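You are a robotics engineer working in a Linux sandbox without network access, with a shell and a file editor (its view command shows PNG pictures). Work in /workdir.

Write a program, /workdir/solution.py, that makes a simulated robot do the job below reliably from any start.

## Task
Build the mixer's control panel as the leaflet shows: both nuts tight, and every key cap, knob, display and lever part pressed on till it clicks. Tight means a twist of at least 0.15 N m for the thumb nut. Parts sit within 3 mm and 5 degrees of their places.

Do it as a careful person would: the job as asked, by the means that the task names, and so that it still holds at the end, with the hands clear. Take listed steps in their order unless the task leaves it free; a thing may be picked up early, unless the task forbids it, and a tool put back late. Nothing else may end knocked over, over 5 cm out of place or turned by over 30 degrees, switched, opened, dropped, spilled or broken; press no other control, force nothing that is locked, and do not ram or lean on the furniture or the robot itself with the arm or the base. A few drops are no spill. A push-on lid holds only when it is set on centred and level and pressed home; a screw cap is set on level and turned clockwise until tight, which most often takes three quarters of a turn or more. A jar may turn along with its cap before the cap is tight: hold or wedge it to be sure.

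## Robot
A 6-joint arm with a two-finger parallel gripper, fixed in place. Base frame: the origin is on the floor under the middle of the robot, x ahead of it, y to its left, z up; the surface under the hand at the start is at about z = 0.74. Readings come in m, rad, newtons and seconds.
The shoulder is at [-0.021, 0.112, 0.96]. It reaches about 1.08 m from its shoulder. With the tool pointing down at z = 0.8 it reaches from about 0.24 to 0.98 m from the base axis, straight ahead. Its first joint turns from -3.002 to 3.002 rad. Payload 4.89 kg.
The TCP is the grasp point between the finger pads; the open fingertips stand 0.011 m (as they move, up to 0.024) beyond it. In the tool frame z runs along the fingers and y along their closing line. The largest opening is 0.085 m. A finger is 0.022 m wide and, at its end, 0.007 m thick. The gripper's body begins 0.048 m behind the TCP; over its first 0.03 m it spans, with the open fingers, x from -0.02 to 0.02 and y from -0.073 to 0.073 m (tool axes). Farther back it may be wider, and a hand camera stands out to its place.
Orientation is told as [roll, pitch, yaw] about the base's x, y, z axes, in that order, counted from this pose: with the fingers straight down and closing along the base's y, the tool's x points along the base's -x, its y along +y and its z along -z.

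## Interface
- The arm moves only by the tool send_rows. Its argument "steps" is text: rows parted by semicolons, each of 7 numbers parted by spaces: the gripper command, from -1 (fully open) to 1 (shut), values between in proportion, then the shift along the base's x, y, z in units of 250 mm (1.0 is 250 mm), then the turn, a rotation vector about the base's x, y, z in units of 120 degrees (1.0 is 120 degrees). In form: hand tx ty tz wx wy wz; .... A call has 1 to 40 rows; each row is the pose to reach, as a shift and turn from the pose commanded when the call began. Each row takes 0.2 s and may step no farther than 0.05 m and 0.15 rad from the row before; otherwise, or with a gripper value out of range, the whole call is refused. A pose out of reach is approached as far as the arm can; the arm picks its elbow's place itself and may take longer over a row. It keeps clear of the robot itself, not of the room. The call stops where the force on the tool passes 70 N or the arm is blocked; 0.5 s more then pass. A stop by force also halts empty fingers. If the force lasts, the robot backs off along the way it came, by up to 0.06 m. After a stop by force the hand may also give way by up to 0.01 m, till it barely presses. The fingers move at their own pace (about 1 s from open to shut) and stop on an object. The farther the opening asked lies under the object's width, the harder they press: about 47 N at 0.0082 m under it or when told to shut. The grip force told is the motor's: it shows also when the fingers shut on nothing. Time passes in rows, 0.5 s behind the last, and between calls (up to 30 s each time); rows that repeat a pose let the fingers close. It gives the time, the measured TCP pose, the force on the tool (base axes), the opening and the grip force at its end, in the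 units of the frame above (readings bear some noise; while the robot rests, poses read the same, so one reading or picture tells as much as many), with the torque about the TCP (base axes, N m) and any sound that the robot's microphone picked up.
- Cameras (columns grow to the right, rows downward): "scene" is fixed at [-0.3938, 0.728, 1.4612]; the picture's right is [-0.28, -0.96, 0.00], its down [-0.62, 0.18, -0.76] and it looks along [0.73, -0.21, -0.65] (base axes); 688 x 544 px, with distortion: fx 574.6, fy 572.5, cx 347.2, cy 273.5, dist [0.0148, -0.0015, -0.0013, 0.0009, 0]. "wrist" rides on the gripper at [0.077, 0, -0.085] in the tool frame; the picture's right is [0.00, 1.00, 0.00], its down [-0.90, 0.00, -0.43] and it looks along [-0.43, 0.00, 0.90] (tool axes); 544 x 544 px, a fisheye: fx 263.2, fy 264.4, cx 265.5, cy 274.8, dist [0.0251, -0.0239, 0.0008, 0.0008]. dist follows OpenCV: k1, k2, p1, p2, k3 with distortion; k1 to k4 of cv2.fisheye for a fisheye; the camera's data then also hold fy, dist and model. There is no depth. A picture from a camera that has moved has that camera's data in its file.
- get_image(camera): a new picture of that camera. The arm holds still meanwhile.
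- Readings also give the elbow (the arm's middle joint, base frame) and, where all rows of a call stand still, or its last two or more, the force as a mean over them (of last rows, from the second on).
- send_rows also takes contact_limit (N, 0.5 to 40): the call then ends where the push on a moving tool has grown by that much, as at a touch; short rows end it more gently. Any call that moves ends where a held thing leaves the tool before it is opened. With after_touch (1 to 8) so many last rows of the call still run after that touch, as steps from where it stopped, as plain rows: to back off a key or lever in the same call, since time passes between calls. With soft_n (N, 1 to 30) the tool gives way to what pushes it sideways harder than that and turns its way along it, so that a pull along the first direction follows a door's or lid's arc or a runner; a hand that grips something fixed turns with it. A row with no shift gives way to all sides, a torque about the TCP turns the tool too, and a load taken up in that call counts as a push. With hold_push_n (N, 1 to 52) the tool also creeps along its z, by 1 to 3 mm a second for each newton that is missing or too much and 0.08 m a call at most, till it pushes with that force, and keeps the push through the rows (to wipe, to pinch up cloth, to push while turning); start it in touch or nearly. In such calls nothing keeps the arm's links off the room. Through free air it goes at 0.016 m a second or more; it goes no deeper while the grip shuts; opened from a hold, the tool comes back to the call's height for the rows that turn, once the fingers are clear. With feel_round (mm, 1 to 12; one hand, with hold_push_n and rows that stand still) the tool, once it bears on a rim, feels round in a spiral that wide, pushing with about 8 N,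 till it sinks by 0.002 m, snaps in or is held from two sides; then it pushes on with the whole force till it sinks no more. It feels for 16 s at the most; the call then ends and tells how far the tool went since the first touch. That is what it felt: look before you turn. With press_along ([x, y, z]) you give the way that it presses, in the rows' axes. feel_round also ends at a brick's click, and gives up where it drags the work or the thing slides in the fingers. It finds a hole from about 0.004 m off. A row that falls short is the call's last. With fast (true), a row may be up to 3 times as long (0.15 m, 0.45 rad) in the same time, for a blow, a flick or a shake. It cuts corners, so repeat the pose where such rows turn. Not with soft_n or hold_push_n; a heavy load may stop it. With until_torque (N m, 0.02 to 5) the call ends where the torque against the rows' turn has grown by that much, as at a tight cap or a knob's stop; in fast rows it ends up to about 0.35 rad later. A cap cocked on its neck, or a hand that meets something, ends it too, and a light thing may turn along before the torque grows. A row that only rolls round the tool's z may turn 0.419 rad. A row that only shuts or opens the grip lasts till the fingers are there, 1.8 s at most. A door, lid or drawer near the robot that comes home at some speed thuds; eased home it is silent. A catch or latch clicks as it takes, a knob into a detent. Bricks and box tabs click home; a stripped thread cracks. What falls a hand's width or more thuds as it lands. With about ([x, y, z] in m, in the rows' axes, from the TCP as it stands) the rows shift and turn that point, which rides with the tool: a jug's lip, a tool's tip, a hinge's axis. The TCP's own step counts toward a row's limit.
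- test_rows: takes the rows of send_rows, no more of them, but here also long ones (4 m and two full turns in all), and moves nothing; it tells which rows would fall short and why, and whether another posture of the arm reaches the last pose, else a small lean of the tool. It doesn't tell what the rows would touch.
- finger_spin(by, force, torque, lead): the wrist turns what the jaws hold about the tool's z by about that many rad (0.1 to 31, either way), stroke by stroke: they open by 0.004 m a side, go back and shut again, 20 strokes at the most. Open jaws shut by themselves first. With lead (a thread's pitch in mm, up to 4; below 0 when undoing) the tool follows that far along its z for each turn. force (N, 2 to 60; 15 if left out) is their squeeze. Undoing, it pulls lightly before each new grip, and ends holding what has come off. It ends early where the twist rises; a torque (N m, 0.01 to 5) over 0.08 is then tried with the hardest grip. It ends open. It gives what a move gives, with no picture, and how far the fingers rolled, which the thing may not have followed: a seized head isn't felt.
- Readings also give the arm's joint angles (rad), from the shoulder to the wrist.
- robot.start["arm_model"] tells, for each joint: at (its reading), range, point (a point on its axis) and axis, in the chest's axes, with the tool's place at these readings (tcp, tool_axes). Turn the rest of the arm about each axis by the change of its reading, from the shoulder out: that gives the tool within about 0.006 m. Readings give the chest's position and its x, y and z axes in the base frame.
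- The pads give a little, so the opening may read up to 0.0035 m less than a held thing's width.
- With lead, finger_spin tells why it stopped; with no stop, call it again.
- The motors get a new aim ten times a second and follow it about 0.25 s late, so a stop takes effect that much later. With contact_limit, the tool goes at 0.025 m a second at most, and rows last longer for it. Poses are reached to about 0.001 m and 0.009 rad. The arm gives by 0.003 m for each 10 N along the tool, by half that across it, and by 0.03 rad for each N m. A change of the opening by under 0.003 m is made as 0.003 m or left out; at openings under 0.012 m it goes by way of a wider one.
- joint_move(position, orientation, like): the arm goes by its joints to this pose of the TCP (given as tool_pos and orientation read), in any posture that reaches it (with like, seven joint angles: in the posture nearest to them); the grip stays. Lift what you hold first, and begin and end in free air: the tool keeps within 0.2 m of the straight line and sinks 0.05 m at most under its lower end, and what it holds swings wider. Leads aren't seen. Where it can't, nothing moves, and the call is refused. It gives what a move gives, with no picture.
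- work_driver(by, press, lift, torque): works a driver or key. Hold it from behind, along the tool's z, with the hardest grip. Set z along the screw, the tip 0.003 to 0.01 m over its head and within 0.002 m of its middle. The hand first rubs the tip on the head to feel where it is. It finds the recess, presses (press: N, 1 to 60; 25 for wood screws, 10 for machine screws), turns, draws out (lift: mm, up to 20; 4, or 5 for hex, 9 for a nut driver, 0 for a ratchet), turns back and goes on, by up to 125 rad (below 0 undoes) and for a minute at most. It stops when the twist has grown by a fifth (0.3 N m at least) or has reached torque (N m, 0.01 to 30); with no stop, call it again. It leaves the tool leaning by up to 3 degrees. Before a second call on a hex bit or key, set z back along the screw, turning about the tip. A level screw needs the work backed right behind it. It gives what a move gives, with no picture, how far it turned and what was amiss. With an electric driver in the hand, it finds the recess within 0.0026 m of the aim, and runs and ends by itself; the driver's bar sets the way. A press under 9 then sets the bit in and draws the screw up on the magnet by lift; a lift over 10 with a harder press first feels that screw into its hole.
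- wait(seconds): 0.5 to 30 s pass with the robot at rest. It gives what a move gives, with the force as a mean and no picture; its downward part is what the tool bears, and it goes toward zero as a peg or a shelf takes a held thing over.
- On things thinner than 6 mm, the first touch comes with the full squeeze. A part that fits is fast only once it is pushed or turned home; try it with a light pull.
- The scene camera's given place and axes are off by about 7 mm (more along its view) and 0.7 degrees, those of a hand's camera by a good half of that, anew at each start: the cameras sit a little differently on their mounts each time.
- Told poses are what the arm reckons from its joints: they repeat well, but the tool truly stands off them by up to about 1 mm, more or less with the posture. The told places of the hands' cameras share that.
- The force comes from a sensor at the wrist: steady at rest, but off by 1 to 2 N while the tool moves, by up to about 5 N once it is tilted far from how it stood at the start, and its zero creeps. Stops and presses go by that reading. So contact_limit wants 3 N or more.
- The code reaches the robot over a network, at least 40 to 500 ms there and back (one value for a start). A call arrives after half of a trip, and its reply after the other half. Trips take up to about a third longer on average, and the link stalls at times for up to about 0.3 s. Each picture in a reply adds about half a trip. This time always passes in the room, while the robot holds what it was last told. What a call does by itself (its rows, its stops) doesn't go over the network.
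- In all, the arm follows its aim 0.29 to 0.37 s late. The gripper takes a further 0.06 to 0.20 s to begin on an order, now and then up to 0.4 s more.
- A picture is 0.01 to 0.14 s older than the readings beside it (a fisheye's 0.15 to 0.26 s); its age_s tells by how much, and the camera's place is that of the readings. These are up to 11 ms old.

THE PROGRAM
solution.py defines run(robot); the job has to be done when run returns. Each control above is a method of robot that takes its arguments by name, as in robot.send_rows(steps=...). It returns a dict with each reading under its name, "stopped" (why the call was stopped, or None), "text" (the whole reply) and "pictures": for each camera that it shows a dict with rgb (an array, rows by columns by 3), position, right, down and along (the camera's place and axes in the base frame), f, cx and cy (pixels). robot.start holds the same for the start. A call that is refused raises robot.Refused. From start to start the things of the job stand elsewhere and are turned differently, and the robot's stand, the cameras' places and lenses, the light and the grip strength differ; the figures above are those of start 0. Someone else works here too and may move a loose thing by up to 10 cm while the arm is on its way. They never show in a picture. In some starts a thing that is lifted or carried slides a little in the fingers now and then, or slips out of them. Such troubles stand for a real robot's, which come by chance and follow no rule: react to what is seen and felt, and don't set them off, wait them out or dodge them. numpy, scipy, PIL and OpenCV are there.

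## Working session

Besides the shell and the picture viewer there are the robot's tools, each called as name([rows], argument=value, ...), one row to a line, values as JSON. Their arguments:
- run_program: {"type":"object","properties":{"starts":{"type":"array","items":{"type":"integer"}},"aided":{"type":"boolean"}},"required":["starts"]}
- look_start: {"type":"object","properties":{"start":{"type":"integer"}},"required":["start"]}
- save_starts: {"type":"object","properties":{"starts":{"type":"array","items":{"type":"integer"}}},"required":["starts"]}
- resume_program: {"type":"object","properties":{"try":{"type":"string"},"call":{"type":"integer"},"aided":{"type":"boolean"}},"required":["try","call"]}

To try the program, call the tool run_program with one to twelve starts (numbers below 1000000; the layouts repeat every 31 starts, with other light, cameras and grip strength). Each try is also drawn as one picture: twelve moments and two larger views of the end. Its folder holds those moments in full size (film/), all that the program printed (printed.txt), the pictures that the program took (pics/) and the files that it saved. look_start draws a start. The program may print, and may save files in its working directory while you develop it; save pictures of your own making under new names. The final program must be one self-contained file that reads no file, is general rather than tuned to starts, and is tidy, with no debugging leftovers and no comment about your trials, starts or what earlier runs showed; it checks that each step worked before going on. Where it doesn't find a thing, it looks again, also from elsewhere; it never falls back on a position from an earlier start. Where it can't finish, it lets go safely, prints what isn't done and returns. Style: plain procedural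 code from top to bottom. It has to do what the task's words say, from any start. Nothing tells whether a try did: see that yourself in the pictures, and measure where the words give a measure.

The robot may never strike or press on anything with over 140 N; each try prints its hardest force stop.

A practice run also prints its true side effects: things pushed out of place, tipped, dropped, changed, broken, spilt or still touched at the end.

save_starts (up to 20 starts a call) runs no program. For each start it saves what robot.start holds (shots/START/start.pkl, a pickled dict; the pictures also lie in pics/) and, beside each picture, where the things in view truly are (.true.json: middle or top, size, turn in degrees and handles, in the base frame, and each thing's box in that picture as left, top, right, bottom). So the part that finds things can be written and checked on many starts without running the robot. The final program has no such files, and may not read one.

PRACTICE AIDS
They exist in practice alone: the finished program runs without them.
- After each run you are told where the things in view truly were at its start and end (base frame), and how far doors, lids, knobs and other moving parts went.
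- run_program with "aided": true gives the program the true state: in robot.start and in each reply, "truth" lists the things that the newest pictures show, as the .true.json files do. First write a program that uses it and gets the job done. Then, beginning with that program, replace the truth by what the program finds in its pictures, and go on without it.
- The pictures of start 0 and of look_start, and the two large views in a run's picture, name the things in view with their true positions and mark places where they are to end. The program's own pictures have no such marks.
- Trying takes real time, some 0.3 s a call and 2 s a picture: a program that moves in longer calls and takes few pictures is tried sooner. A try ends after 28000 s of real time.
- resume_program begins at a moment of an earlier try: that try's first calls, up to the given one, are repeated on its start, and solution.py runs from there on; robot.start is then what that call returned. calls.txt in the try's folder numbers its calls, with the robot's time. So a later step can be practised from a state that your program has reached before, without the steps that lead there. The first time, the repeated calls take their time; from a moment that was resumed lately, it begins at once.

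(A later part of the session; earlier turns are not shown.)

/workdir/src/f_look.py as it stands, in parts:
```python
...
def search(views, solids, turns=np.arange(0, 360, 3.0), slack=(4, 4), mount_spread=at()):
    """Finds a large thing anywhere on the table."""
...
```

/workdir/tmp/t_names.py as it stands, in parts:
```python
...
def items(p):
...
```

run_program(starts=[309,310,311,312,313,314,315,316,317,318,319,320])

```text
start 309: the program ran to its end; ended at 1266 s after 505 calls; force stops 0; side effects: none; picture: runs/030_start309/film.png
truly, at the start (base frame, m): panel chassis middle [0.565, 0.538, 0.764], turned -45.0 degrees; face plate middle [0.373, 0.793, 0.756], turned -48.0 degrees; thumb nut middle [0.755, 0.292, 0.748], turned -170.0 degrees; thumb nut middle [0.712, 0.607, 0.748], turned 83.0 degrees; red key cap middle [0.481, 0.454, 0.747], turned -139.0 degrees; red key cap middle [0.314, 0.68, 0.747], turned -7.0 degrees; red key cap middle [0.359, 0.523, 0.747], turned 163.0 degrees; red key cap middle [0.337, 0.561, 0.747], turned 148.0 degrees; green key cap middle [0.797, 0.209, 0.747], turned -117.0 degrees; green key cap middle [0.543, 0.346, 0.747], turned 119.0 degrees; green key cap middle [0.673, 0.306, 0.747], turned 152.0 degrees; green key cap middle [0.68, 0.661, 0.747], turned -66.0 degrees; white key cap middle [0.523, 0.403, 0.747], turned -159.0 degrees; yellow key cap middle [0.843, 0.314, 0.747], turned -158.0 degrees; blue key cap middle [0.868, 0.373, 0.747], turned 108.0 degrees; audio knob middle [0.599, 0.694, 0.749], turned 56.0 degrees
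truly, at the end (base frame, m): panel chassis middle [0.565, 0.537, 0.764], turned -45.0 degrees; face plate middle [0.566, 0.537, 0.789], turned -45.0 degrees; thumb nut middle [0.53, 0.655, 0.784], turned 99.0 degrees; thumb nut middle [0.683, 0.502, 0.784], turned -22.0 degrees; red key cap middle [0.512, 0.579, 0.785], turned 134.0 degrees; red key cap middle [0.552, 0.539, 0.785], turned -135.0 degrees; red key cap middle [0.493, 0.599, 0.785], turned 44.0 degrees; red key cap middle [0.532, 0.559, 0.785], turned 45.0 degrees; green key cap middle [0.501, 0.528, 0.785], turned 135.0 degrees; green key cap middle [0.462, 0.568, 0.785], turned 45.0 degrees; green key cap middle [0.481, 0.548, 0.785], turned 46.0 degrees; green key cap middle [0.521, 0.508, 0.785], turned -135.0 degrees; white key cap middle [0.547, 0.482, 0.785], turned 135.0 degrees; yellow key cap middle [0.568, 0.461, 0.785], turned 135.0 degrees; blue key cap middle [0.589, 0.503, 0.785], turned 45.0 degrees; audio knob middle [0.645, 0.523, 0.786], turned -33.0 degrees
calls 506 real s 2034 in calls 1892

start 310: the program ran to its end; ended at 1454 s after 475 calls; force stops 0; side effects: none; picture: runs/030_start310/film.png
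truly, at the start (base frame, m): panel chassis middle [0.362, 0.57, 0.764], turned -40.0 degrees; face plate middle [0.269, 0.949, 0.756], turned -117.0 degrees; thumb nut middle [0.541, 0.6, 0.748], turned -76.0 degrees; thumb nut middle [0.524, 0.655, 0.748], turned -71.0 degrees; red key cap middle [0.056, 0.633, 0.747], turned 42.0 degrees; red key cap middle [0.27, 0.447, 0.747], turned 120.0 degrees; red key cap middle [0.151, 0.635, 0.747], turned 89.0 degrees; red key cap middle [0.112, 0.79, 0.747], turned 123.0 degrees; green key cap middle [0.414, 0.281, 0.747], turned -167.0 degrees; green key cap middle [0.673, 0.455, 0.747], turned 90.0 degrees; green key cap middle [0.512, 0.379, 0.747], turned 119.0 degrees; green key cap middle [0.567, 0.515, 0.747], turned 45.0 degrees; white key cap middle [0.631, 0.403, 0.747], turned 46.0 degrees; yellow key cap middle [0.457, 0.249, 0.747], turned -142.0 degrees; blue key cap middle [0.656, 0.248, 0.747], turned -125.0 degrees; audio knob middle [0.46, 0.41, 0.749], turned 94.0 degrees
truly, at the end (base frame, m): panel chassis middle [0.362, 0.57, 0.764], turned -40.0 degrees; face plate middle [0.362, 0.569, 0.789], turned -40.0 degrees; thumb nut middle [0.316, 0.683, 0.784], turned 15.0 degrees; thumb nut middle [0.482, 0.545, 0.784], turned -164.0 degrees; red key cap middle [0.305, 0.606, 0.785], turned 50.0 degrees; red key cap middle [0.284, 0.624, 0.785], turned -130.0 degrees; red key cap middle [0.327, 0.589, 0.785], turned 140.0 degrees; red key cap middle [0.348, 0.571, 0.785], turned 140.0 degrees; green key cap middle [0.256, 0.591, 0.785], turned -40.0 degrees; green key cap middle [0.299, 0.555, 0.785], turned -130.0 degrees; green key cap middle [0.32, 0.537, 0.785], turned -130.0 degrees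; green key cap middle [0.277, 0.573, 0.785], turned 140.0 degrees; white key cap middle [0.349, 0.513, 0.785], turned 139.0 degrees; yellow key cap middle [0.372, 0.494, 0.785], turned 141.0 degrees; blue key cap middle [0.388, 0.537, 0.785], turned 140.0 degrees; audio knob middle [0.416, 0.585, 0.786], turned -52.0 degrees
calls 476 real s 2395 in calls 2246

start 311: the program ran to its end; ended at 1432 s after 454 calls; force stops 0; side effects: none; picture: runs/030_start311/film.png
truly, at the start (base frame, m): panel chassis middle [0.414, 0.626, 0.764], turned -45.0 degrees; face plate middle [0.177, 0.926, 0.756], turned -37.0 degrees; thumb nut middle [0.495, 0.334, 0.748], turned -24.0 degrees; thumb nut middle [0.672, 0.356, 0.748], turned -73.0 degrees; red key cap middle [0.184, 0.598, 0.747], turned 148.0 degrees; red key cap middle [0.22, 0.714, 0.747], turned -18.0 degrees; red key cap middle [0.162, 0.648, 0.747], turned 110.0 degrees; red key cap middle [0.253, 0.605, 0.747], turned -43.0 degrees; green key cap middle [0.621, 0.541, 0.747], turned 177.0 degrees; green key cap middle [0.579, 0.346, 0.747], turned -80.0 degrees; green key cap middle [0.838, 0.488, 0.747], turned -169.0 degrees; green key cap middle [0.442, 0.768, 0.747], turned -23.0 degrees; white key cap middle [0.647, 0.585, 0.747], turned 146.0 degrees; yellow key cap middle [0.747, 0.387, 0.747], turned 2.0 degrees; blue key cap middle [0.728, 0.451, 0.747], turned -119.0 degrees; audio knob middle [0.41, 0.424, 0.749], turned 4.0 degrees
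truly, at the end (base frame, m): panel chassis middle [0.416, 0.627, 0.764], turned -44.0 degrees; face plate middle [0.417, 0.627, 0.789], turned -44.0 degrees; thumb nut middle [0.379, 0.744, 0.784], turned -159.0 degrees; thumb nut middle [0.534, 0.593, 0.784], turned -163.0 degrees; red key cap middle [0.343, 0.688, 0.785], turned -134.0 degrees; red key cap middle [0.403, 0.629, 0.785], turned 46.0 degrees; red key cap middle [0.383, 0.649, 0.785], turned 136.0 degrees; red key cap middle [0.363, 0.668, 0.785], turned 45.0 degrees; green key cap middle [0.332, 0.637, 0.785], turned -134.0 degrees; green key cap middle [0.312, 0.656, 0.785], turned 45.0 degrees; green key cap middle [0.372, 0.598, 0.785], turned -43.0 degrees; green key cap middle [0.352, 0.617, 0.785], turned 46.0 degrees; white key cap middle [0.398, 0.572, 0.785], turned -134.0 degrees; yellow key cap middle [0.42, 0.551, 0.785], turned 136.0 degrees; blue key cap middle [0.44, 0.593, 0.785], turned -44.0 degrees; audio knob middle [0.471, 0.638, 0.786], turned 96.0 degrees
calls 455 real s 2217 in calls 2081

start 312: the program ran to its end; ended at 1481 s after 560 calls; force stops 0; side effects: none; picture: runs/030_start312/film.png
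truly, at the start (base frame, m): panel chassis middle [0.567, 0.544, 0.764], turned -45.0 degrees; face plate middle [0.392, 0.918, 0.756], turned -41.0 degrees; thumb nut middle [0.728, 0.588, 0.748], turned -118.0 degrees; thumb nut middle [0.47, 0.372, 0.748], turned -158.0 degrees; red key cap middle [0.338, 0.6, 0.747], turned -170.0 degrees; red key cap middle [0.173, 0.776, 0.747], turned 84.0 degrees; red key cap middle [0.344, 0.688, 0.747], turned 78.0 degrees; red key cap middle [0.399, 0.477, 0.747], turned -87.0 degrees; green key cap middle [0.888, 0.319, 0.747], turned -28.0 degrees; green key cap middle [0.48, 0.464, 0.747], turned 87.0 degrees; green key cap middle [0.824, 0.411, 0.747], turned -52.0 degrees; green key cap middle [0.668, 0.379, 0.747], turned 155.0 degrees; white key cap middle [0.664, 0.646, 0.747], turned -132.0 degrees; yellow key cap middle [0.708, 0.151, 0.747], turned 23.0 degrees; blue key cap middle [0.721, 0.431, 0.747], turned 3.0 degrees; audio knob middle [0.531, 0.332, 0.749], turned 149.0 degrees
truly, at the end (base frame, m): panel chassis middle [0.566, 0.544, 0.764], turned -45.0 degrees; face plate middle [0.567, 0.544, 0.789], turned -45.0 degrees; thumb nut middle [0.684, 0.509, 0.784], turned 141.0 degrees; thumb nut middle [0.53, 0.661, 0.784], turned 94.0 degrees; red key cap middle [0.513, 0.585, 0.785], turned 45.0 degrees; red key cap middle [0.553, 0.546, 0.785], turned -45.0 degrees; red key cap middle [0.533, 0.565, 0.785], turned -45.0 degrees; red key cap middle [0.493, 0.605, 0.785], turned 135.0 degrees; green key cap middle [0.522, 0.514, 0.785], turned -135.0 degrees; green key cap middle [0.462, 0.573, 0.785], turned -45.0 degrees; green key cap middle [0.482, 0.554, 0.785], turned -135.0 degrees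; green key cap middle [0.502, 0.534, 0.785], turned 46.0 degrees; white key cap middle [0.548, 0.488, 0.785], turned 135.0 degrees; yellow key cap middle [0.57, 0.467, 0.785], turned -44.0 degrees; blue key cap middle [0.59, 0.509, 0.785], turned -45.0 degrees; audio knob middle [0.621, 0.554, 0.786], turned 65.0 degrees
calls 561 real s 2249 in calls 2091

start 313: the program ran to its end; ended at 1554 s after 587 calls; force stops 0; side effects: none; picture: runs/030_start313/film.png
truly, at the start (base frame, m): panel chassis middle [0.479, 0.522, 0.764], turned 36.0 degrees; face plate middle [0.346, 0.955, 0.756], turned -151.0 degrees; thumb nut middle [0.439, 0.724, 0.748], turned 154.0 degrees; thumb nut middle [0.738, 0.362, 0.748], turned -176.0 degrees; red key cap middle [0.335, 0.727, 0.747], turned -32.0 degrees; red key cap middle [0.107, 0.727, 0.747], turned -109.0 degrees; red key cap middle [0.512, 0.764, 0.747], turned 119.0 degrees; red key cap middle [0.254, 0.757, 0.747], turned 106.0 degrees; green key cap middle [0.689, 0.604, 0.747], turned -144.0 degrees; green key cap middle [0.732, 0.3, 0.747], turned 108.0 degrees; green key cap middle [0.938, 0.375, 0.747], turned 174.0 degrees; green key cap middle [0.763, 0.586, 0.747], turned 117.0 degrees; white key cap middle [0.799, 0.535, 0.747], turned -80.0 degrees; yellow key cap middle [0.652, 0.449, 0.747], turned 135.0 degrees; blue key cap middle [0.669, 0.528, 0.747], turned 92.0 degrees; audio knob middle [0.349, 0.638, 0.749], turned -79.0 degrees
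truly, at the end (base frame, m): panel chassis middle [0.478, 0.522, 0.764], turned 36.0 degrees; face plate middle [0.479, 0.522, 0.789], turned 36.0 degrees; thumb nut middle [0.357, 0.506, 0.784], turned 117.0 degrees; thumb nut middle [0.532, 0.632, 0.784], turned 12.0 degrees; red key cap middle [0.429, 0.476, 0.785], turned -54.0 degrees; red key cap middle [0.406, 0.46, 0.785], turned -144.0 degrees; red key cap middle [0.474, 0.509, 0.785], turned 126.0 degrees; red key cap middle [0.451, 0.493, 0.785], turned 36.0 degrees; green key cap middle [0.455, 0.441, 0.785], turned -144.0 degrees; green key cap middle [0.432, 0.424, 0.785], turned 126.0 degrees; green key cap middle [0.5, 0.474, 0.785], turned -144.0 degrees; green key cap middle [0.477, 0.457, 0.785], turned 126.0 degrees; white key cap middle [0.53, 0.495, 0.785], turned -54.0 degrees; yellow key cap middle [0.554, 0.513, 0.785], turned 126.0 degrees; blue key cap middle [0.516, 0.54, 0.785], turned 126.0 degrees; audio knob middle [0.477, 0.578, 0.786], turned -122.0 degrees
calls 588 real s 2406 in calls 2243

start 314: the program ran to its end; ended at 1248 s after 465 calls; force stops 0; side effects: none; picture: runs/030_start314/film.png
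truly, at the start (base frame, m): panel chassis middle [0.389, 0.573, 0.764], turned -45.0 degrees; face plate middle [0.218, 0.871, 0.756], turned -40.0 degrees; thumb nut middle [0.471, 0.725, 0.748], turned -51.0 degrees; thumb nut middle [0.641, 0.434, 0.748], turned -136.0 degrees; red key cap middle [0.107, 0.67, 0.747], turned -137.0 degrees; red key cap middle [0.122, 0.76, 0.747], turned -161.0 degrees; red key cap middle [0.177, 0.704, 0.747], turned 173.0 degrees; red key cap middle [0.187, 0.612, 0.747], turned -63.0 degrees; green key cap middle [0.482, 0.288, 0.747], turned 119.0 degrees; green key cap middle [0.522, 0.426, 0.747], turned 120.0 degrees; green key cap middle [0.428, 0.346, 0.747], turned -37.0 degrees; green key cap middle [0.269, 0.53, 0.747], turned -59.0 degrees; white key cap middle [0.236, 0.475, 0.747], turned -11.0 degrees; yellow key cap middle [0.575, 0.237, 0.747], turned 65.0 degrees; blue key cap middle [0.528, 0.643, 0.747], turned -121.0 degrees; audio knob middle [0.348, 0.419, 0.749], turned 68.0 degrees
truly, at the end (base frame, m): panel chassis middle [0.389, 0.572, 0.764], turned -45.0 degrees; face plate middle [0.388, 0.572, 0.789], turned -45.0 degrees; thumb nut middle [0.506, 0.537, 0.784], turned -170.0 degrees; thumb nut middle [0.353, 0.69, 0.784], turned -51.0 degrees; red key cap middle [0.335, 0.614, 0.785], turned -45.0 degrees; red key cap middle [0.375, 0.575, 0.785], turned -135.0 degrees; red key cap middle [0.355, 0.594, 0.785], turned -135.0 degrees; red key cap middle [0.316, 0.634, 0.785], turned -45.0 degrees; green key cap middle [0.304, 0.583, 0.785], turned -135.0 degrees; green key cap middle [0.344, 0.543, 0.785], turned 135.0 degrees; green key cap middle [0.285, 0.603, 0.785], turned 45.0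 degrees; green key cap middle [0.324, 0.563, 0.785], turned 45.0 degrees; white key cap middle [0.37, 0.517, 0.785], turned 45.0 degrees; yellow key cap middle [0.391, 0.496, 0.785], turned 135.0 degrees; blue key cap middle [0.412, 0.538, 0.785], turned -45.0 degrees; audio knob middle [0.444, 0.582, 0.786], turned 146.0 degrees
calls 466 real s 1923 in calls 1787

start 315: the program ran to its end; ended at 1299 s after 442 calls; force stops 0; side effects: none; picture: runs/030_start315/film.png
truly, at the start (base frame, m): panel chassis middle [0.33, 0.562, 0.764], turned 50.0 degrees; face plate middle [0.179, 0.872, 0.756], turned -62.0 degrees; thumb nut middle [0.783, 0.517, 0.748], turned -7.0 degrees; thumb nut middle [0.449, 0.47, 0.748], turned 165.0 degrees; red key cap middle [0.105, 0.643, 0.747], turned 123.0 degrees; red key cap middle [0.016, 0.69, 0.747], turned 92.0 degrees; red key cap middle [0.129, 0.712, 0.747], turned -156.0 degrees; red key cap middle [0.008, 0.757, 0.747], turned 89.0 degrees; green key cap middle [0.61, 0.327, 0.747], turned 61.0 degrees; green key cap middle [0.523, 0.637, 0.747], turned 111.0 degrees; green key cap middle [0.517, 0.572, 0.747], turned -51.0 degrees; green key cap middle [0.642, 0.274, 0.747], turned 48.0 degrees; white key cap middle [0.413, 0.285, 0.747], turned -11.0 degrees; yellow key cap middle [0.556, 0.515, 0.747], turned 69.0 degrees; blue key cap middle [0.547, 0.426, 0.747], turned 175.0 degrees; audio knob middle [0.4, 0.424, 0.749], turned 163.0 degrees
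truly, at the end (base frame, m): panel chassis middle [0.329, 0.562, 0.764], turned 50.0 degrees; face plate middle [0.33, 0.563, 0.789], turned 50.0 degrees; thumb nut middle [0.354, 0.682, 0.784], turned 1.0 degrees; thumb nut middle [0.215, 0.517, 0.784], turned 153.0 degrees; red key cap middle [0.274, 0.484, 0.785], turned 50.0 degrees; red key cap middle [0.292, 0.506, 0.785], turned 50.0 degrees; red key cap middle [0.31, 0.527, 0.785], turned 140.0 degrees; red key cap middle [0.328, 0.548, 0.785], turned 49.0 degrees; green key cap middle [0.308, 0.456, 0.785], turned 50.0 degrees; green key cap middle [0.362, 0.52, 0.785], turned 140.0 degrees; green key cap middle [0.344, 0.499, 0.785], turned -40.0 degrees; green key cap middle [0.326, 0.477, 0.785], turned 51.0 degrees; white key cap middle [0.386, 0.549, 0.785], turned -40.0 degrees; yellow key cap middle [0.405, 0.572, 0.785], turned 49.0 degrees; blue key cap middle [0.362, 0.588, 0.785], turned 140.0 degrees; audio knob middle [0.315, 0.616, 0.786], turned 167.0 degrees
calls 443 real s 2140 in calls 2009

start 316: the program ran to its end; ended at 1187 s after 465 calls; force stops 0; side effects: none; picture: runs/030_start316/film.png
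truly, at the start (base frame, m): panel chassis middle [0.53, 0.502, 0.764], turned -45.0 degrees; face plate middle [0.322, 0.864, 0.756], turned -44.0 degrees; thumb nut middle [0.386, 0.356, 0.748], turned -100.0 degrees; thumb nut middle [0.666, 0.362, 0.748], turned -167.0 degrees; red key cap middle [0.331, 0.592, 0.747], turned 138.0 degrees; red key cap middle [0.42, 0.646, 0.747], turned 88.0 degrees; red key cap middle [0.418, 0.418, 0.747], turned -50.0 degrees; red key cap middle [0.588, 0.627, 0.747], turned 130.0 degrees; green key cap middle [0.682, 0.593, 0.747], turned 48.0 degrees; green key cap middle [0.62, 0.327, 0.747], turned 141.0 degrees; green key cap middle [0.91, 0.318, 0.747], turned 15.0 degrees; green key cap middle [0.536, 0.282, 0.747], turned 6.0 degrees; white key cap middle [0.501, 0.31, 0.747], turned -13.0 degrees; yellow key cap middle [0.696, 0.421, 0.747], turned -22.0 degrees; blue key cap middle [0.377, 0.442, 0.747], turned -101.0 degrees; audio knob middle [0.539, 0.668, 0.749], turned 33.0 degrees
truly, at the end (base frame, m): panel chassis middle [0.531, 0.503, 0.764], turned -45.0 degrees; face plate middle [0.532, 0.502, 0.789], turned -45.0 degrees; thumb nut middle [0.496, 0.62, 0.784], turned 85.0 degrees; thumb nut middle [0.649, 0.468, 0.784], turned 147.0 degrees; red key cap middle [0.478, 0.544, 0.785], turned 45.0 degrees; red key cap middle [0.498, 0.524, 0.785], turned -45.0 degrees; red key cap middle [0.458, 0.564, 0.785], turned -135.0 degrees; red key cap middle [0.518, 0.505, 0.785], turned 44.0 degrees; green key cap middle [0.467, 0.493, 0.785], turned -45.0 degrees; green key cap middle [0.447, 0.513, 0.785], turned 135.0 degrees; green key cap middle [0.487, 0.473, 0.785], turned -45.0 degrees;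 green key cap middle [0.427, 0.533, 0.785], turned 135.0 degrees; white key cap middle [0.513, 0.447, 0.785], turned -135.0 degrees; yellow key cap middle [0.535, 0.426, 0.785], turned -46.0 degrees; blue key cap middle [0.555, 0.468, 0.785], turned 136.0 degrees; audio knob middle [0.587, 0.513, 0.786], turned -71.0 degrees
calls 466 real s 2039 in calls 1893

start 317: the program ran to its end; ended at 1454 s after 560 calls; force stops 0; side effects: none; picture: runs/030_start317/film.png
truly, at the start (base frame, m): panel chassis middle [0.48, 0.611, 0.764], turned 44.0 degrees; face plate middle [0.356, 0.896, 0.756], turned 64.0 degrees; thumb nut middle [0.564, 0.485, 0.748], turned 84.0 degrees; thumb nut middle [0.574, 0.537, 0.748], turned 41.0 degrees; red key cap middle [0.189, 0.599, 0.747], turned 151.0 degrees; red key cap middle [0.182, 0.782, 0.747], turned -24.0 degrees; red key cap middle [0.366, 0.436, 0.747], turned 130.0 degrees; red key cap middle [0.246, 0.542, 0.747], turned -128.0 degrees; green key cap middle [0.774, 0.461, 0.747], turned 148.0 degrees; green key cap middle [0.647, 0.588, 0.747], turned -176.0 degrees; green key cap middle [0.696, 0.182, 0.747], turned -145.0 degrees; green key cap middle [0.645, 0.415, 0.747], turned -16.0 degrees; white key cap middle [0.919, 0.371, 0.747], turned 41.0 degrees; yellow key cap middle [0.736, 0.34, 0.747], turned 95.0 degrees; blue key cap middle [0.592, 0.376, 0.747], turned -145.0 degrees; audio knob middle [0.445, 0.322, 0.749], turned -8.0 degrees
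truly, at the end (base frame, m): panel chassis middle [0.479, 0.612, 0.764], turned 44.0 degrees; face plate middle [0.479, 0.613, 0.789], turned 45.0 degrees; thumb nut middle [0.361, 0.578, 0.784], turned -94.0 degrees; thumb nut middle [0.515, 0.729, 0.784], turned -24.0 degrees; red key cap middle [0.456, 0.579, 0.785], turned 135.0 degrees; red key cap middle [0.476, 0.599, 0.785], turned -46.0 degrees; red key cap middle [0.416, 0.54, 0.785], turned 134.0 degrees; red key cap middle [0.436, 0.56, 0.785], turned -136.0 degrees; green key cap middle [0.507, 0.567, 0.785], turned 134.0 degrees; green key cap middle [0.487, 0.548, 0.785], turned -135.0 degrees; green key cap middle [0.447, 0.509, 0.785], turned -136.0 degrees; green key cap middle [0.467, 0.528, 0.785], turned -45.0 degrees; white key cap middle [0.534, 0.593, 0.785], turned 44.0 degrees; yellow key cap middle [0.555, 0.614, 0.785], turned 134.0 degrees; blue key cap middle [0.514, 0.635, 0.785], turned -135.0 degrees; audio knob middle [0.469, 0.668, 0.786], turned -11.0 degrees
calls 561 real s 2228 in calls 2061

start 318: the program ran to its end; ended at 1192 s after 453 calls; force stops 0; side effects: none; picture: runs/030_start318/film.png
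truly, at the start (base frame, m): panel chassis middle [0.512, 0.5, 0.764], turned -42.0 degrees; face plate middle [0.356, 0.798, 0.756], turned -132.0 degrees; thumb nut middle [0.766, 0.304, 0.748], turned 160.0 degrees; thumb nut middle [0.73, 0.177, 0.748], turned -177.0 degrees; red key cap middle [0.317, 0.467, 0.747], turned 45.0 degrees; red key cap middle [0.52, 0.723, 0.747], turned 43.0 degrees; red key cap middle [0.386, 0.446, 0.747], turned -178.0 degrees; red key cap middle [0.14, 0.617, 0.747], turned 1.0 degrees; green key cap middle [0.665, 0.295, 0.747], turned -27.0 degrees; green key cap middle [0.792, 0.205, 0.747], turned -85.0 degrees; green key cap middle [0.718, 0.484, 0.747], turned -21.0 degrees; green key cap middle [0.479, 0.326, 0.747], turned -39.0 degrees; white key cap middle [0.839, 0.414, 0.747], turned 68.0 degrees; yellow key cap middle [0.596, 0.171, 0.747], turned 103.0 degrees; blue key cap middle [0.88, 0.387, 0.747], turned 49.0 degrees; audio knob middle [0.247, 0.572, 0.749], turned -76.0 degrees
truly, at the end (base frame, m): panel chassis middle [0.511, 0.5, 0.764], turned -42.0 degrees; face plate middle [0.511, 0.499, 0.789], turned -42.0 degrees; thumb nut middle [0.63, 0.471, 0.784], turned 78.0 degrees; thumb nut middle [0.469, 0.615, 0.784], turned 113.0 degrees; red key cap middle [0.435, 0.557, 0.785], turned -42.0 degrees; red key cap middle [0.498, 0.501, 0.785], turned -42.0 degrees; red key cap middle [0.456, 0.538, 0.785], turned 48.0 degrees; red key cap middle [0.477, 0.52, 0.785], turned -132.0 degrees; green key cap middle [0.427, 0.506, 0.785], turned -132.0 degrees; green key cap middle [0.447, 0.487, 0.785], turned -131.0 degrees; green key cap middle [0.468, 0.468, 0.785], turned -132.0 degrees;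 green key cap middle [0.406, 0.524, 0.785], turned -42.0 degrees; white key cap middle [0.496, 0.444, 0.785], turned -42.0 degrees; yellow key cap middle [0.518, 0.424, 0.785], turned 48.0 degrees; blue key cap middle [0.536, 0.466, 0.785], turned -42.0 degrees; audio knob middle [0.591, 0.49, 0.786], turned 163.0 degrees
calls 454 real s 1969 in calls 1819

start 319: the program ran to its end; ended at 1288 s after 463 calls; force stops 0; side effects: none; picture: runs/030_start319/film.png
truly, at the start (base frame, m): panel chassis middle [0.596, 0.572, 0.764], turned -44.0 degrees; face plate middle [0.393, 0.855, 0.756], turned -66.0 degrees; thumb nut middle [0.386, 0.552, 0.748], turned 52.0 degrees; thumb nut middle [0.67, 0.672, 0.748], turned -153.0 degrees; red key cap middle [0.372, 0.609, 0.747], turned -9.0 degrees; red key cap middle [0.298, 0.717, 0.747], turned 21.0 degrees; red key cap middle [0.507, 0.479, 0.747], turned -109.0 degrees; red key cap middle [0.184, 0.787, 0.747], turned -31.0 degrees; green key cap middle [0.797, 0.592, 0.747], turned -103.0 degrees; green key cap middle [0.856, 0.397, 0.747], turned -5.0 degrees; green key cap middle [0.673, 0.394, 0.747], turned 69.0 degrees; green key cap middle [0.754, 0.304, 0.747], turned -140.0 degrees; white key cap middle [0.764, 0.475, 0.747], turned 106.0 degrees; yellow key cap middle [0.73, 0.376, 0.747], turned 175.0 degrees; blue key cap middle [0.551, 0.401, 0.747], turned -94.0 degrees; audio knob middle [0.516, 0.428, 0.749], turned -118.0 degrees
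truly, at the end (base frame, m): panel chassis middle [0.596, 0.572, 0.764], turned -44.0 degrees; face plate middle [0.596, 0.572, 0.789], turned -44.0 degrees; thumb nut middle [0.559, 0.689, 0.784], turned -62.0 degrees; thumb nut middle [0.714, 0.538, 0.784], turned 101.0 degrees; red key cap middle [0.542, 0.613, 0.785], turned -134.0 degrees; red key cap middle [0.562, 0.593, 0.785], turned -135.0 degrees; red key cap middle [0.522, 0.632, 0.785], turned 136.0 degrees; red key cap middle [0.583, 0.574, 0.785], turned -134.0 degrees; green key cap middle [0.552, 0.542, 0.785], turned 136.0 degrees; green key cap middle [0.532, 0.562, 0.785], turned -44.0 degrees; green key cap middle [0.492, 0.601, 0.785], turned 45.0 degrees; green key cap middle [0.512, 0.581, 0.785], turned 136.0 degrees; white key cap middle [0.578, 0.516, 0.785], turned 45.0 degrees; yellow key cap middle [0.6, 0.495, 0.785], turned 136.0 degrees; blue key cap middle [0.62, 0.537, 0.785], turned -134.0 degrees; audio knob middle [0.651, 0.583, 0.786], turned 154.0 degrees
calls 464 real s 2081 in calls 1946

start 320: the program ran to its end; ended at 1188 s after 467 calls; force stops 0; side effects: none; picture: runs/030_start320/film.png
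truly, at the start (base frame, m): panel chassis middle [0.479, 0.582, 0.764], turned -54.0 degrees; face plate middle [0.347, 0.928, 0.756], turned 38.0 degrees; thumb nut middle [0.362, 0.514, 0.748], turned 37.0 degrees; thumb nut middle [0.822, 0.283, 0.748], turned -164.0 degrees; red key cap middle [0.235, 0.721, 0.747], turned -36.0 degrees; red key cap middle [0.211, 0.536, 0.747], turned 149.0 degrees; red key cap middle [0.074, 0.78, 0.747], turned -128.0 degrees; red key cap middle [0.263, 0.569, 0.747], turned -84.0 degrees; green key cap middle [0.792, 0.247, 0.747], turned -123.0 degrees; green key cap middle [0.455, 0.271, 0.747], turned -60.0 degrees; green key cap middle [0.639, 0.39, 0.747], turned -9.0 degrees; green key cap middle [0.585, 0.398, 0.747], turned -20.0 degrees; white key cap middle [0.724, 0.33, 0.747], turned -36.0 degrees; yellow key cap middle [0.668, 0.47, 0.747], turned -110.0 degrees; blue key cap middle [0.895, 0.381, 0.747], turned -97.0 degrees; audio knob middle [0.325, 0.472, 0.749], turned -142.0 degrees
truly, at the end (base frame, m): panel chassis middle [0.477, 0.581, 0.764], turned -54.0 degrees; face plate middle [0.478, 0.581, 0.789], turned -54.0 degrees; thumb nut middle [0.461, 0.702, 0.784], turned 92.0 degrees; thumb nut middle [0.588, 0.527, 0.784], turned 102.0 degrees; red key cap middle [0.448, 0.608, 0.785], turned 36.0 degrees; red key cap middle [0.415, 0.653, 0.785], turned -144.0 degrees; red key cap middle [0.465, 0.585, 0.785], turned -54.0 degrees; red key cap middle [0.432, 0.63, 0.785], turned -54.0 degrees; green key cap middle [0.429, 0.559, 0.785], turned -54.0 degrees; green key cap middle [0.396, 0.605, 0.785], turned 36.0 degrees; green key cap middle [0.412, 0.582, 0.785], turned 126.0 degrees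; green key cap middle [0.38, 0.627, 0.785], turned 36.0 degrees; white key cap middle [0.45, 0.529, 0.785], turned 36.0 degrees; yellow key cap middle [0.468, 0.505, 0.785], turned -54.0 degrees; blue key cap middle [0.495, 0.543, 0.785], turned 36.0 degrees; audio knob middle [0.533, 0.582, 0.786], turned -76.0 degrees
calls 468 real s 2016 in calls 1877
```

```bash
cd /workdir; for d in runs/030_*; do echo "$d seated $(grep -c SEATED $d/dbg.txt) troubles: $(grep TROUBLE $d/dbg.txt | cut -c1-75 | sed 's/TROUBLE//; s/a move fell short: stopped in row [0-9]*://' | tr '\n' ';')"; done; cat > dev/gal2.py <<'E'
import sys,glob,cv2,numpy as np,os
tiles=[]
for d in sys.argv[1:]:
    f=sorted(glob.glob(d+'/pics/*wrist.png'),key=lambda p:int(os.path.basename(p).split('_')[0]))
    im=np.hstack([cv2.imread(x)[20:420,150:400] for x in f[-2:]])
    cv2.putText(im,d.split('start')[1],(4,18),0,0.7,(0,255,255),2); tiles.append(im)
while len(tiles)%4: tiles.append(tiles[0]*0)
cv2.imwrite('/workdir/tmp/a.png',np.vstack([np.hstack(tiles[i:i+4]) for i in range(0,len(tiles),4)]))
E
python3 dev/gal2.py runs/030_*; grep -h SEATED runs/030_*/dbg.txt runs/029_*/dbg.txt | python3 -c "
import sys,re,collections,numpy as np
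D=collections.defaultdict(list)
for l in sys.stdin:
    m=re.search(r'SEATED (\w+) (\[.*?\]) ([\d.]+)',l); D[m[1]].append(eval(m[2])+[float(m[3])])
for k,v in D.items(): v=np.array(v); print(k,len(v),'max|xy z yaw|',np.abs(v[:,:4]).max(0).round(1),'min share',v[:,4].min())"
```

```text
runs/030_start309 seated 18 troubles: [225]   the held thing left the;[445]  the grip has changed;
runs/030_start310 seated 18 troubles: [210]  the grasp missed;
runs/030_start311 seated 18 troubles: 
runs/030_start312 seated 18 troubles: [37]   the held thing left the t;[183]   the held thing left the ;[245]  the grasp missed;[455]   the held thing left the;
runs/030_start313 seated 18 troubles: [81]  the part isn't fast;
runs/030_start314 seated 18 troubles: [344]  the grasp missed;
runs/030_start315 seated 18 troubles: 
runs/030_start316 seated 18 troubles: 
runs/030_start317 seated 18 troubles: [46]  the chassis or the face plate has been moved;[149]   the held thing left the ;[466]   the held thing left the ;
runs/030_start318 seated 18 troubles: 
runs/030_start319 seated 18 troubles: 
runs/030_start320 seated 18 troubles: [188]  the grasp missed;
nut 48 max|xy z yaw| [0.9 1.  2.  2.6] min share 0.75
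red 96 max|xy z yaw| [1.  0.7 3.  1.8] min share 0.8
green 96 max|xy z yaw| [0.8 0.6 2.  2.2] min share 0.76
blue 24 max|xy z yaw| [0.8 1.1 2.5 2.5] min share 0.8
white 24 max|xy z yaw| [0.7 1.6 2.7 2.8] min share 0.58
yellow 24 max|xy z yaw| [0.6 1.1 2.3 1.6] min share 0.75
knob 48 max|xy z yaw| [0.4 0.2 2.1 2. ] min share 0.97
display 24 max|xy z yaw| [0.3 0.4 2.1 1. ] min share 0.97
stem 24 max|xy z yaw| [0.6 1.  1.6 4.4] min share 0.75
grip 24 max|xy z yaw| [0.5 1.7 3.  1.3] min share 0.67
```

View /workdir/tmp/a.png

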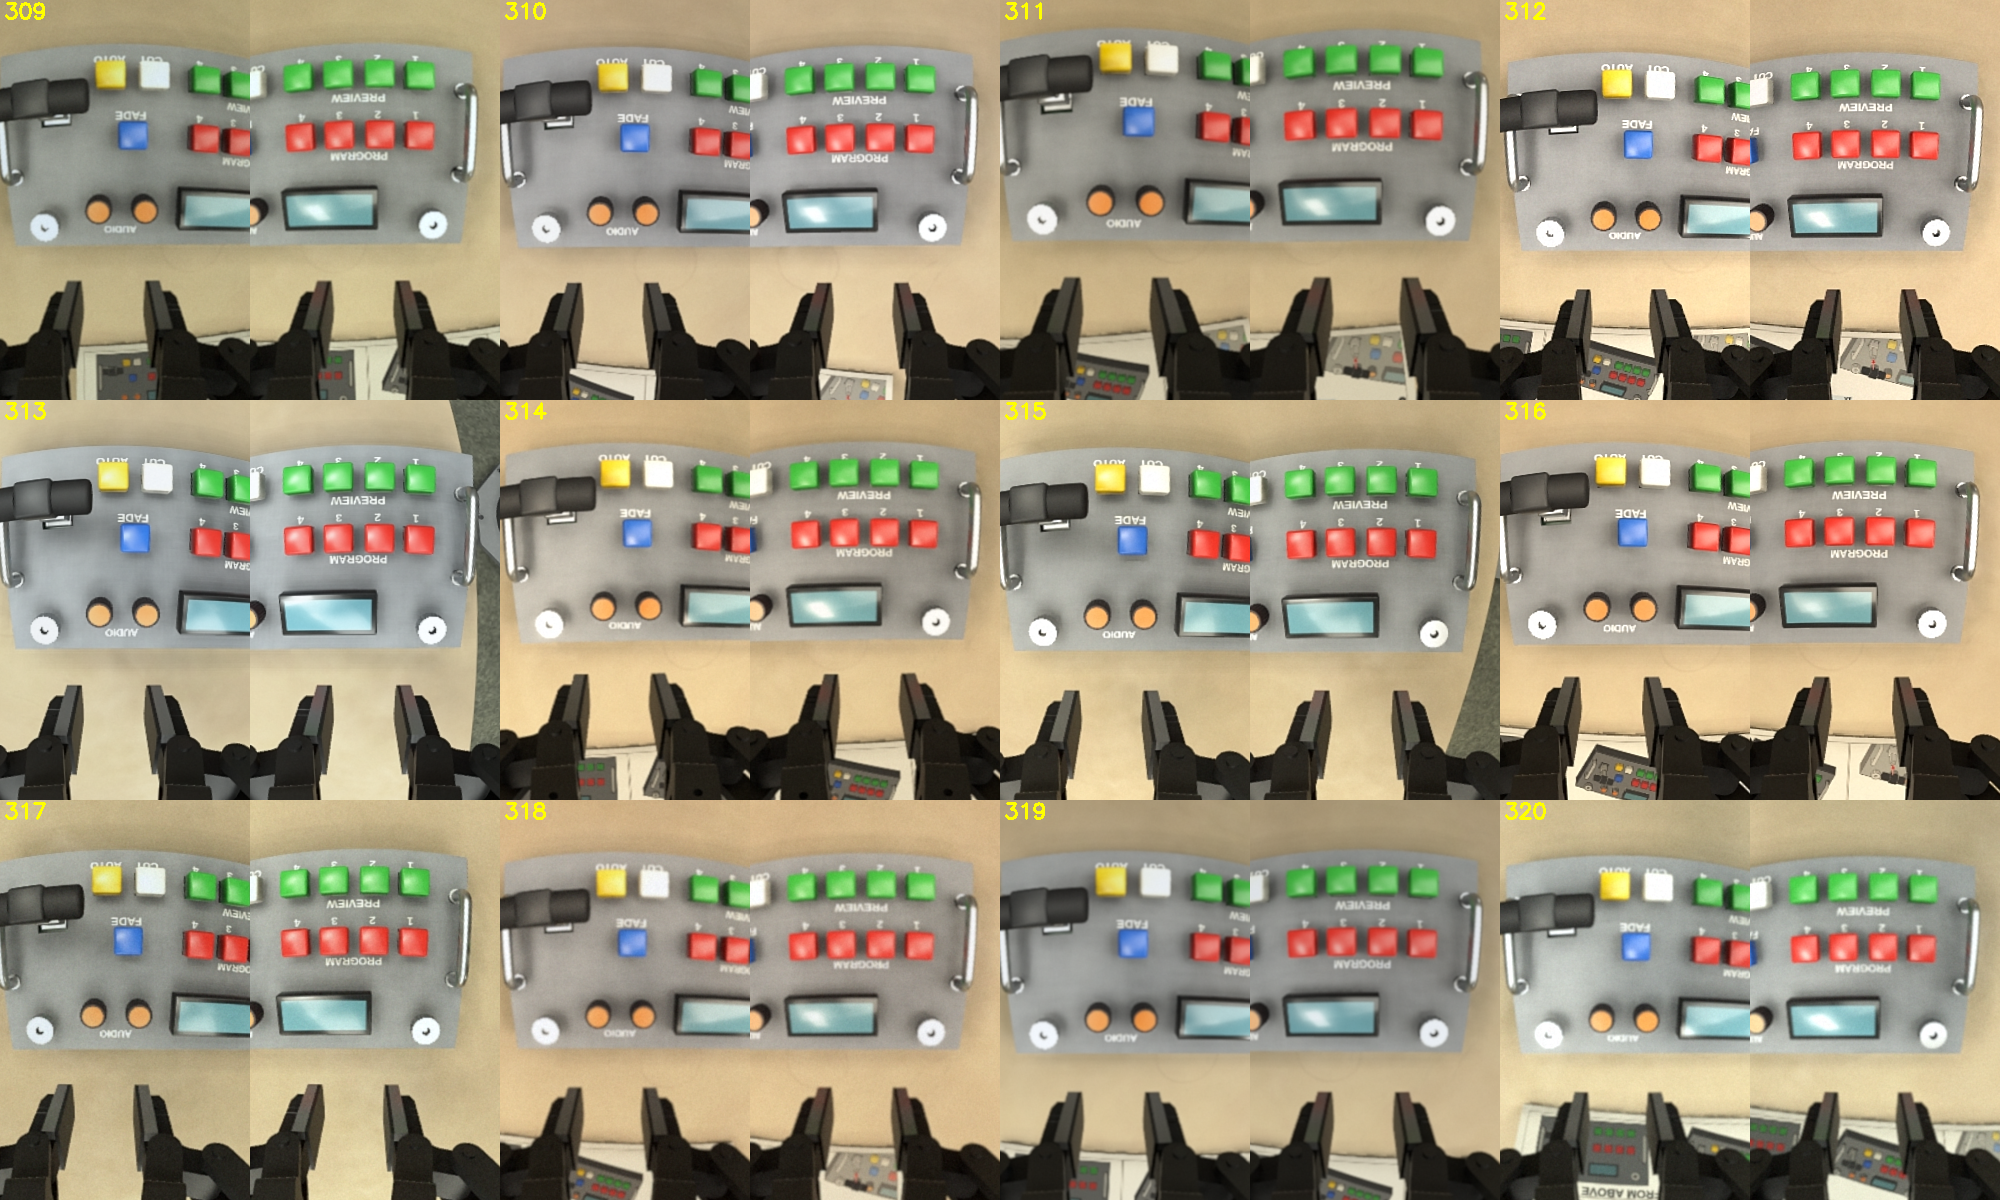

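```bash
cd /workdir; awk -F'[][]' '$2>=56 && $2<=200' runs/030_start313/dbg.txt | cut -c1-175 | head -50; echo; awk -F'[][]' '$2>=24 && $2<=100' runs/030_start317/dbg.txt | cut -c1-140 | head -32
```

```text
[57] plate lies [0.9, -0.46, 33.64, 0.19, 0.04, 0.22] 1.0
[61] follow [0.2, -0.3, -0.0] 0.96
[63] examine nut 1 [738.72, 362.19, 739.01, -180.0, -0.0, 0.0] nut0 0.93 0.93 | white0 0.61 0.61 |
[67] took nut [0.38, -0.39, -0.2, 0.31, 0.11, 0.0] 20.1
[70] follow [-0.6, 0.55, 0.19] 0.95
[72] follow [-0.03, -0.02, -0.04] 0.93
[72] in hand [np.float64(0.1), np.float64(0.1)] 1.0 1.0 20.1
[73] touch [-0.01, 0.39, 8.5, 0.25, 0.23, 0.0] [0.2, -0.6, -0.8] []
[74] spin [357.0, 505.8, 809.0, 76.09, 0.11, -0.11] the grip shut on nothing 2.44 [-0.05, -0.03, 0.0] []
[75] spin [356.2, 504.9, 811.8, 48.01, 0.29, 0.11] it turns too hard, or the strokes slip, at about 0.08 N m 0.23 [0.06, -0.06, -0.01] []
[76] spin [356.2, 504.9, 811.8, 48.01, 0.29, 0.11] the jaws are shut, and hold nothing 0.0 [0.01, -0.1, 0.0] []
[77] spin [356.2, 504.9, 811.8, 48.01, 0.29, 0.11] the jaws are shut, and hold nothing 0.0 [0.02, -0.1, 0.0] []
[78] spin [356.2, 505.0, 811.8, 48.01, 0.29, 0.11] the jaws are shut, and hold nothing 0.0 [0.01, -0.1, 0.0] []
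[79] spin [356.2, 504.9, 811.8, 48.01, 0.29, 0.11] the jaws are shut, and hold nothing 0.0 [0.04, -0.08, -0.01] []
[80] spin [356.2, 504.9, 811.8, 48.01, 0.29, 0.11] the jaws are shut, and hold nothing 0.0 [0.04, -0.11, 0.0] []
[81] TROUBLE the part isn't fast
[86] follow [0.52, -0.26, -0.1] 0.95
[86] newcomer 2.3 [-131.03, 36.24, 42.0] 547
[90] took nut [-0.18, -0.62, 0.19, -0.1, -0.11, -0.17] 21.1
[95] put down nut 0 [349.32, 593.1, 739.01, 64.0, 0.0, 0.0] [0.36, 0.29, -4.2, -0.12, -0.11, -0.11]
[107] examine nut 5 [438.85, 723.74, 739.01, 90.0, -0.0, 0.0] nut0 0.84 1.03 | nut1 0.58 0.52 | white0 0.56 0.56 |
[111] took nut [0.75, 0.16, -0.1, -0.13, -0.29, 0.0] 21.8
[114] follow [-0.55, 0.22, 0.09] 0.93
[116] follow [0.03, -0.12, 0.02] 0.9
[116] in hand [np.float64(0.5), np.float64(0.5)] 0.98 0.98 21.8
[117] touch [0.28, 0.32, 6.1, 0.01, -0.11, 0.29] [-0.4, 0.8, 0.9] []
[118] spin [357.6, 505.6, 807.6, 68.98, 0.0, 0.92] None 12.01 [0.1, 0.06, 0.01] []
[119] spin [357.4, 505.3, 805.3, -78.9, -0.69, -0.11] None 12.01 [0.09, 0.04, 0.01] []
[120] spin [357.2, 505.1, 804.1, -46.13, -0.69, 0.8] None 12.01 [0.11, -0.08, 0.0] []
[121] spin [357.5, 506.1, 804.1, 50.31, 0.69, 0.52] the twist at the wrist rose to the torque asked for 2.06 [-0.08, 0.02, 0.0] []
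[126] follow [0.31, -0.47, -0.04] 0.95
[126] SEATED nut [0.2, 0.06, 1.24, -0.05] 0.97 []
[136] examine nut 5 [349.45, 594.1, 739.01, 108.43, -0.0, 0.0] nut2 0.89 1.09 | nut0 0.50 0.61 | nut0 0.40 0.49 |
[141] took nut [0.19, -0.12, -0.14, -0.33, -0.3, -0.13] 20.4
[146] put down nut 1 [366.86, 629.06, 739.01, 34.0, 0.0, 0.0] [-0.16, 0.14, 0.93, 0.01, -0.23, 0.19]
[158] examine nut 5 [367.5, 627.52, 739.01, 33.83, -0.0, 0.0] nut1 0.77 1.11 | nut1 0.50 0.73 | nut2 0.59 0.57 |
[163] took nut [0.1, 0.36, -0.34, -0.15, -0.01, -0.26] 20.1
[168] put down nut 0 [375.63, 647.03, 739.01, 34.0, 0.0, 0.0] [0.03, 0.11, 0.72, -0.07, 0.11, -0.09]
[180] examine nut 5 [376.0, 647.07, 739.01, 34.0, -0.0, 0.0] nut0 0.86 1.05 | nut0 0.47 0.52 | nut2 0.38 0.47 |
[184] took nut [-0.2, 0.33, 0.6, 0.11, 0.11, 0.17] 21.1
[187] follow [0.28, 0.31, 0.07] 0.91
[189] follow [0.13, 0.13, -0.08] 0.84
[189] in hand [np.float64(0.8), np.float64(0.8)] 1.0 1.0 21.1
[190] touch [-0.23, -0.67, 5.9, 0.06, -0.11, 0.11] [0.4, 0.1, -1.1] []
[191] spin [531.8, 632.7, 806.8, 68.46, 0.69, -0.63] None 12.01 [0.02, -0.03, 0.0] []
[192] spin [532.3, 632.6, 803.7, -79.18, 0.4, 0.97] None 12.01 [0.03, 0.01, -0.01] []
[193] spin [532.3, 632.5, 801.2, -46.18, 1.38, -0.23] None 12.01 [-0.06, -0.07, -0.01] []
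[194] spin [532.0, 632.8, 801.1, 35.81, 0.34, -0.57] the twist at the wrist rose to the torque asked for 1.4 [0.09, 0.06, 0.0] []
[199] follow [-0.33, -0.21, 0.0] 0.94
[199] SEATED nut [0.08, -0.13, 0.47, -0.03] 0.96 []

[24] calibrated 12 [480.0, 610.86, 739.7, 43.57, -0.0, 0.0] [-0.39, 5.73, -1.45, -0.07, 0.09, -0.28] 0.95
[26] follow [0.16, -0.3, 0.02] 1.0
[30] follow [0.08, 0.02, -0.01] 0.92
[32] follow [3.2, -0.2, -0.09] 0.43
[32] follow [-15.68, -24.9, -3.29] 0.49
[46] search [0.91, 479.92, 610.71, 739.7, 43.61] [0.47, 483.53, 606.94, 739.7, -136.28]
[46] search [0.88, 361.22, 815.16, 739.7, 60.35] [0.66, 360.58, 814.53, 739.7, -119.58]
[46] survey [479.92, 610.71, 739.7, 43.61, -0.0, 0.0] [-0.39, 5.73, -1.45, -0.07, 0.09, -0.28] green647,587 green774,460 nut574,535 grip670,
[46] TROUBLE the chassis or the face plate has been moved
[49] follow [-0.27, -0.07, -0.09] 0.99
[53] follow [0.11, -0.01, -0.01] 0.94
[55] follow [0.72, 0.04, 0.11] 0.95
[59] took plate [0.24, -0.16, -0.6, 0.15, 0.0, 0.0] 8.8
[61] plate in hand [-15.77, -129.67, -33.23, -90.59, -0.9, 0.0] 0.99
[63] plate in hand [-15.89, -129.65, -33.52, -90.64, -0.98, -0.08] 1.0
[64] follow [-0.12, -0.05, -0.01] 1.0
[66] plate in hand [-16.04, -129.59, -33.51, -90.71, -1.05, -0.0] 0.98
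[70] lowered [-0.53, 0.08, 0.68, 0.17, 0.01, 0.08] [-0.1, 0.2, -2.7] [-0.15, 0.26, -0.02]
[71] plate in hand [-16.2, -129.62, -33.55, -90.79, -1.06, 0.07] 0.99
[71] plate on chassis [-0.3, 0.65, 33.45, 0.09, -0.09, 0.08]
[75] plate lies [-0.11, 0.35, 33.6, 0.1, 0.01, 0.09] 1.0
[79] follow [-0.16, 0.28, 0.03] 0.94
[81] examine nut 1 [564.64, 485.68, 739.7, 51.34, -0.0, 0.0] nut0 0.83 0.83 | white0 0.74 0.74 |
[85] took nut [-0.14, 0.12, -0.1, -0.12, -0.0, -0.4] 20.6
[88] follow [-0.22, -0.27, 0.17] 0.98
[90] follow [0.08, -0.15, -0.19] 0.97
[90] in hand [np.float64(0.8), np.float64(0.8)] 0.83 0.83 20.6
[91] touch [-0.28, 0.02, 5.3, 0.23, -0.11, 0.11] [1.0, -0.1, -2.4] []
[92] spin [361.5, 578.1, 808.6, 76.61, 0.29, 0.4] None 12.01 [0.05, -0.11, -0.01] []
[93] spin [361.1, 577.9, 807.2, -70.48, -0.97, 0.69] None 12.01 [0.08, -0.08, -0.01] []
[94] spin [361.1, 577.6, 806.3, -38.33, -0.17, 1.72] None 12.01 [0.18, 0.01, -0.01] []
[95] spin [361.0, 577.6, 805.9, 65.03, 1.89, -0.0] the twist at the wrist rose to the torque asked for 4.21 [0.11, 0.02, 0.0] []
```

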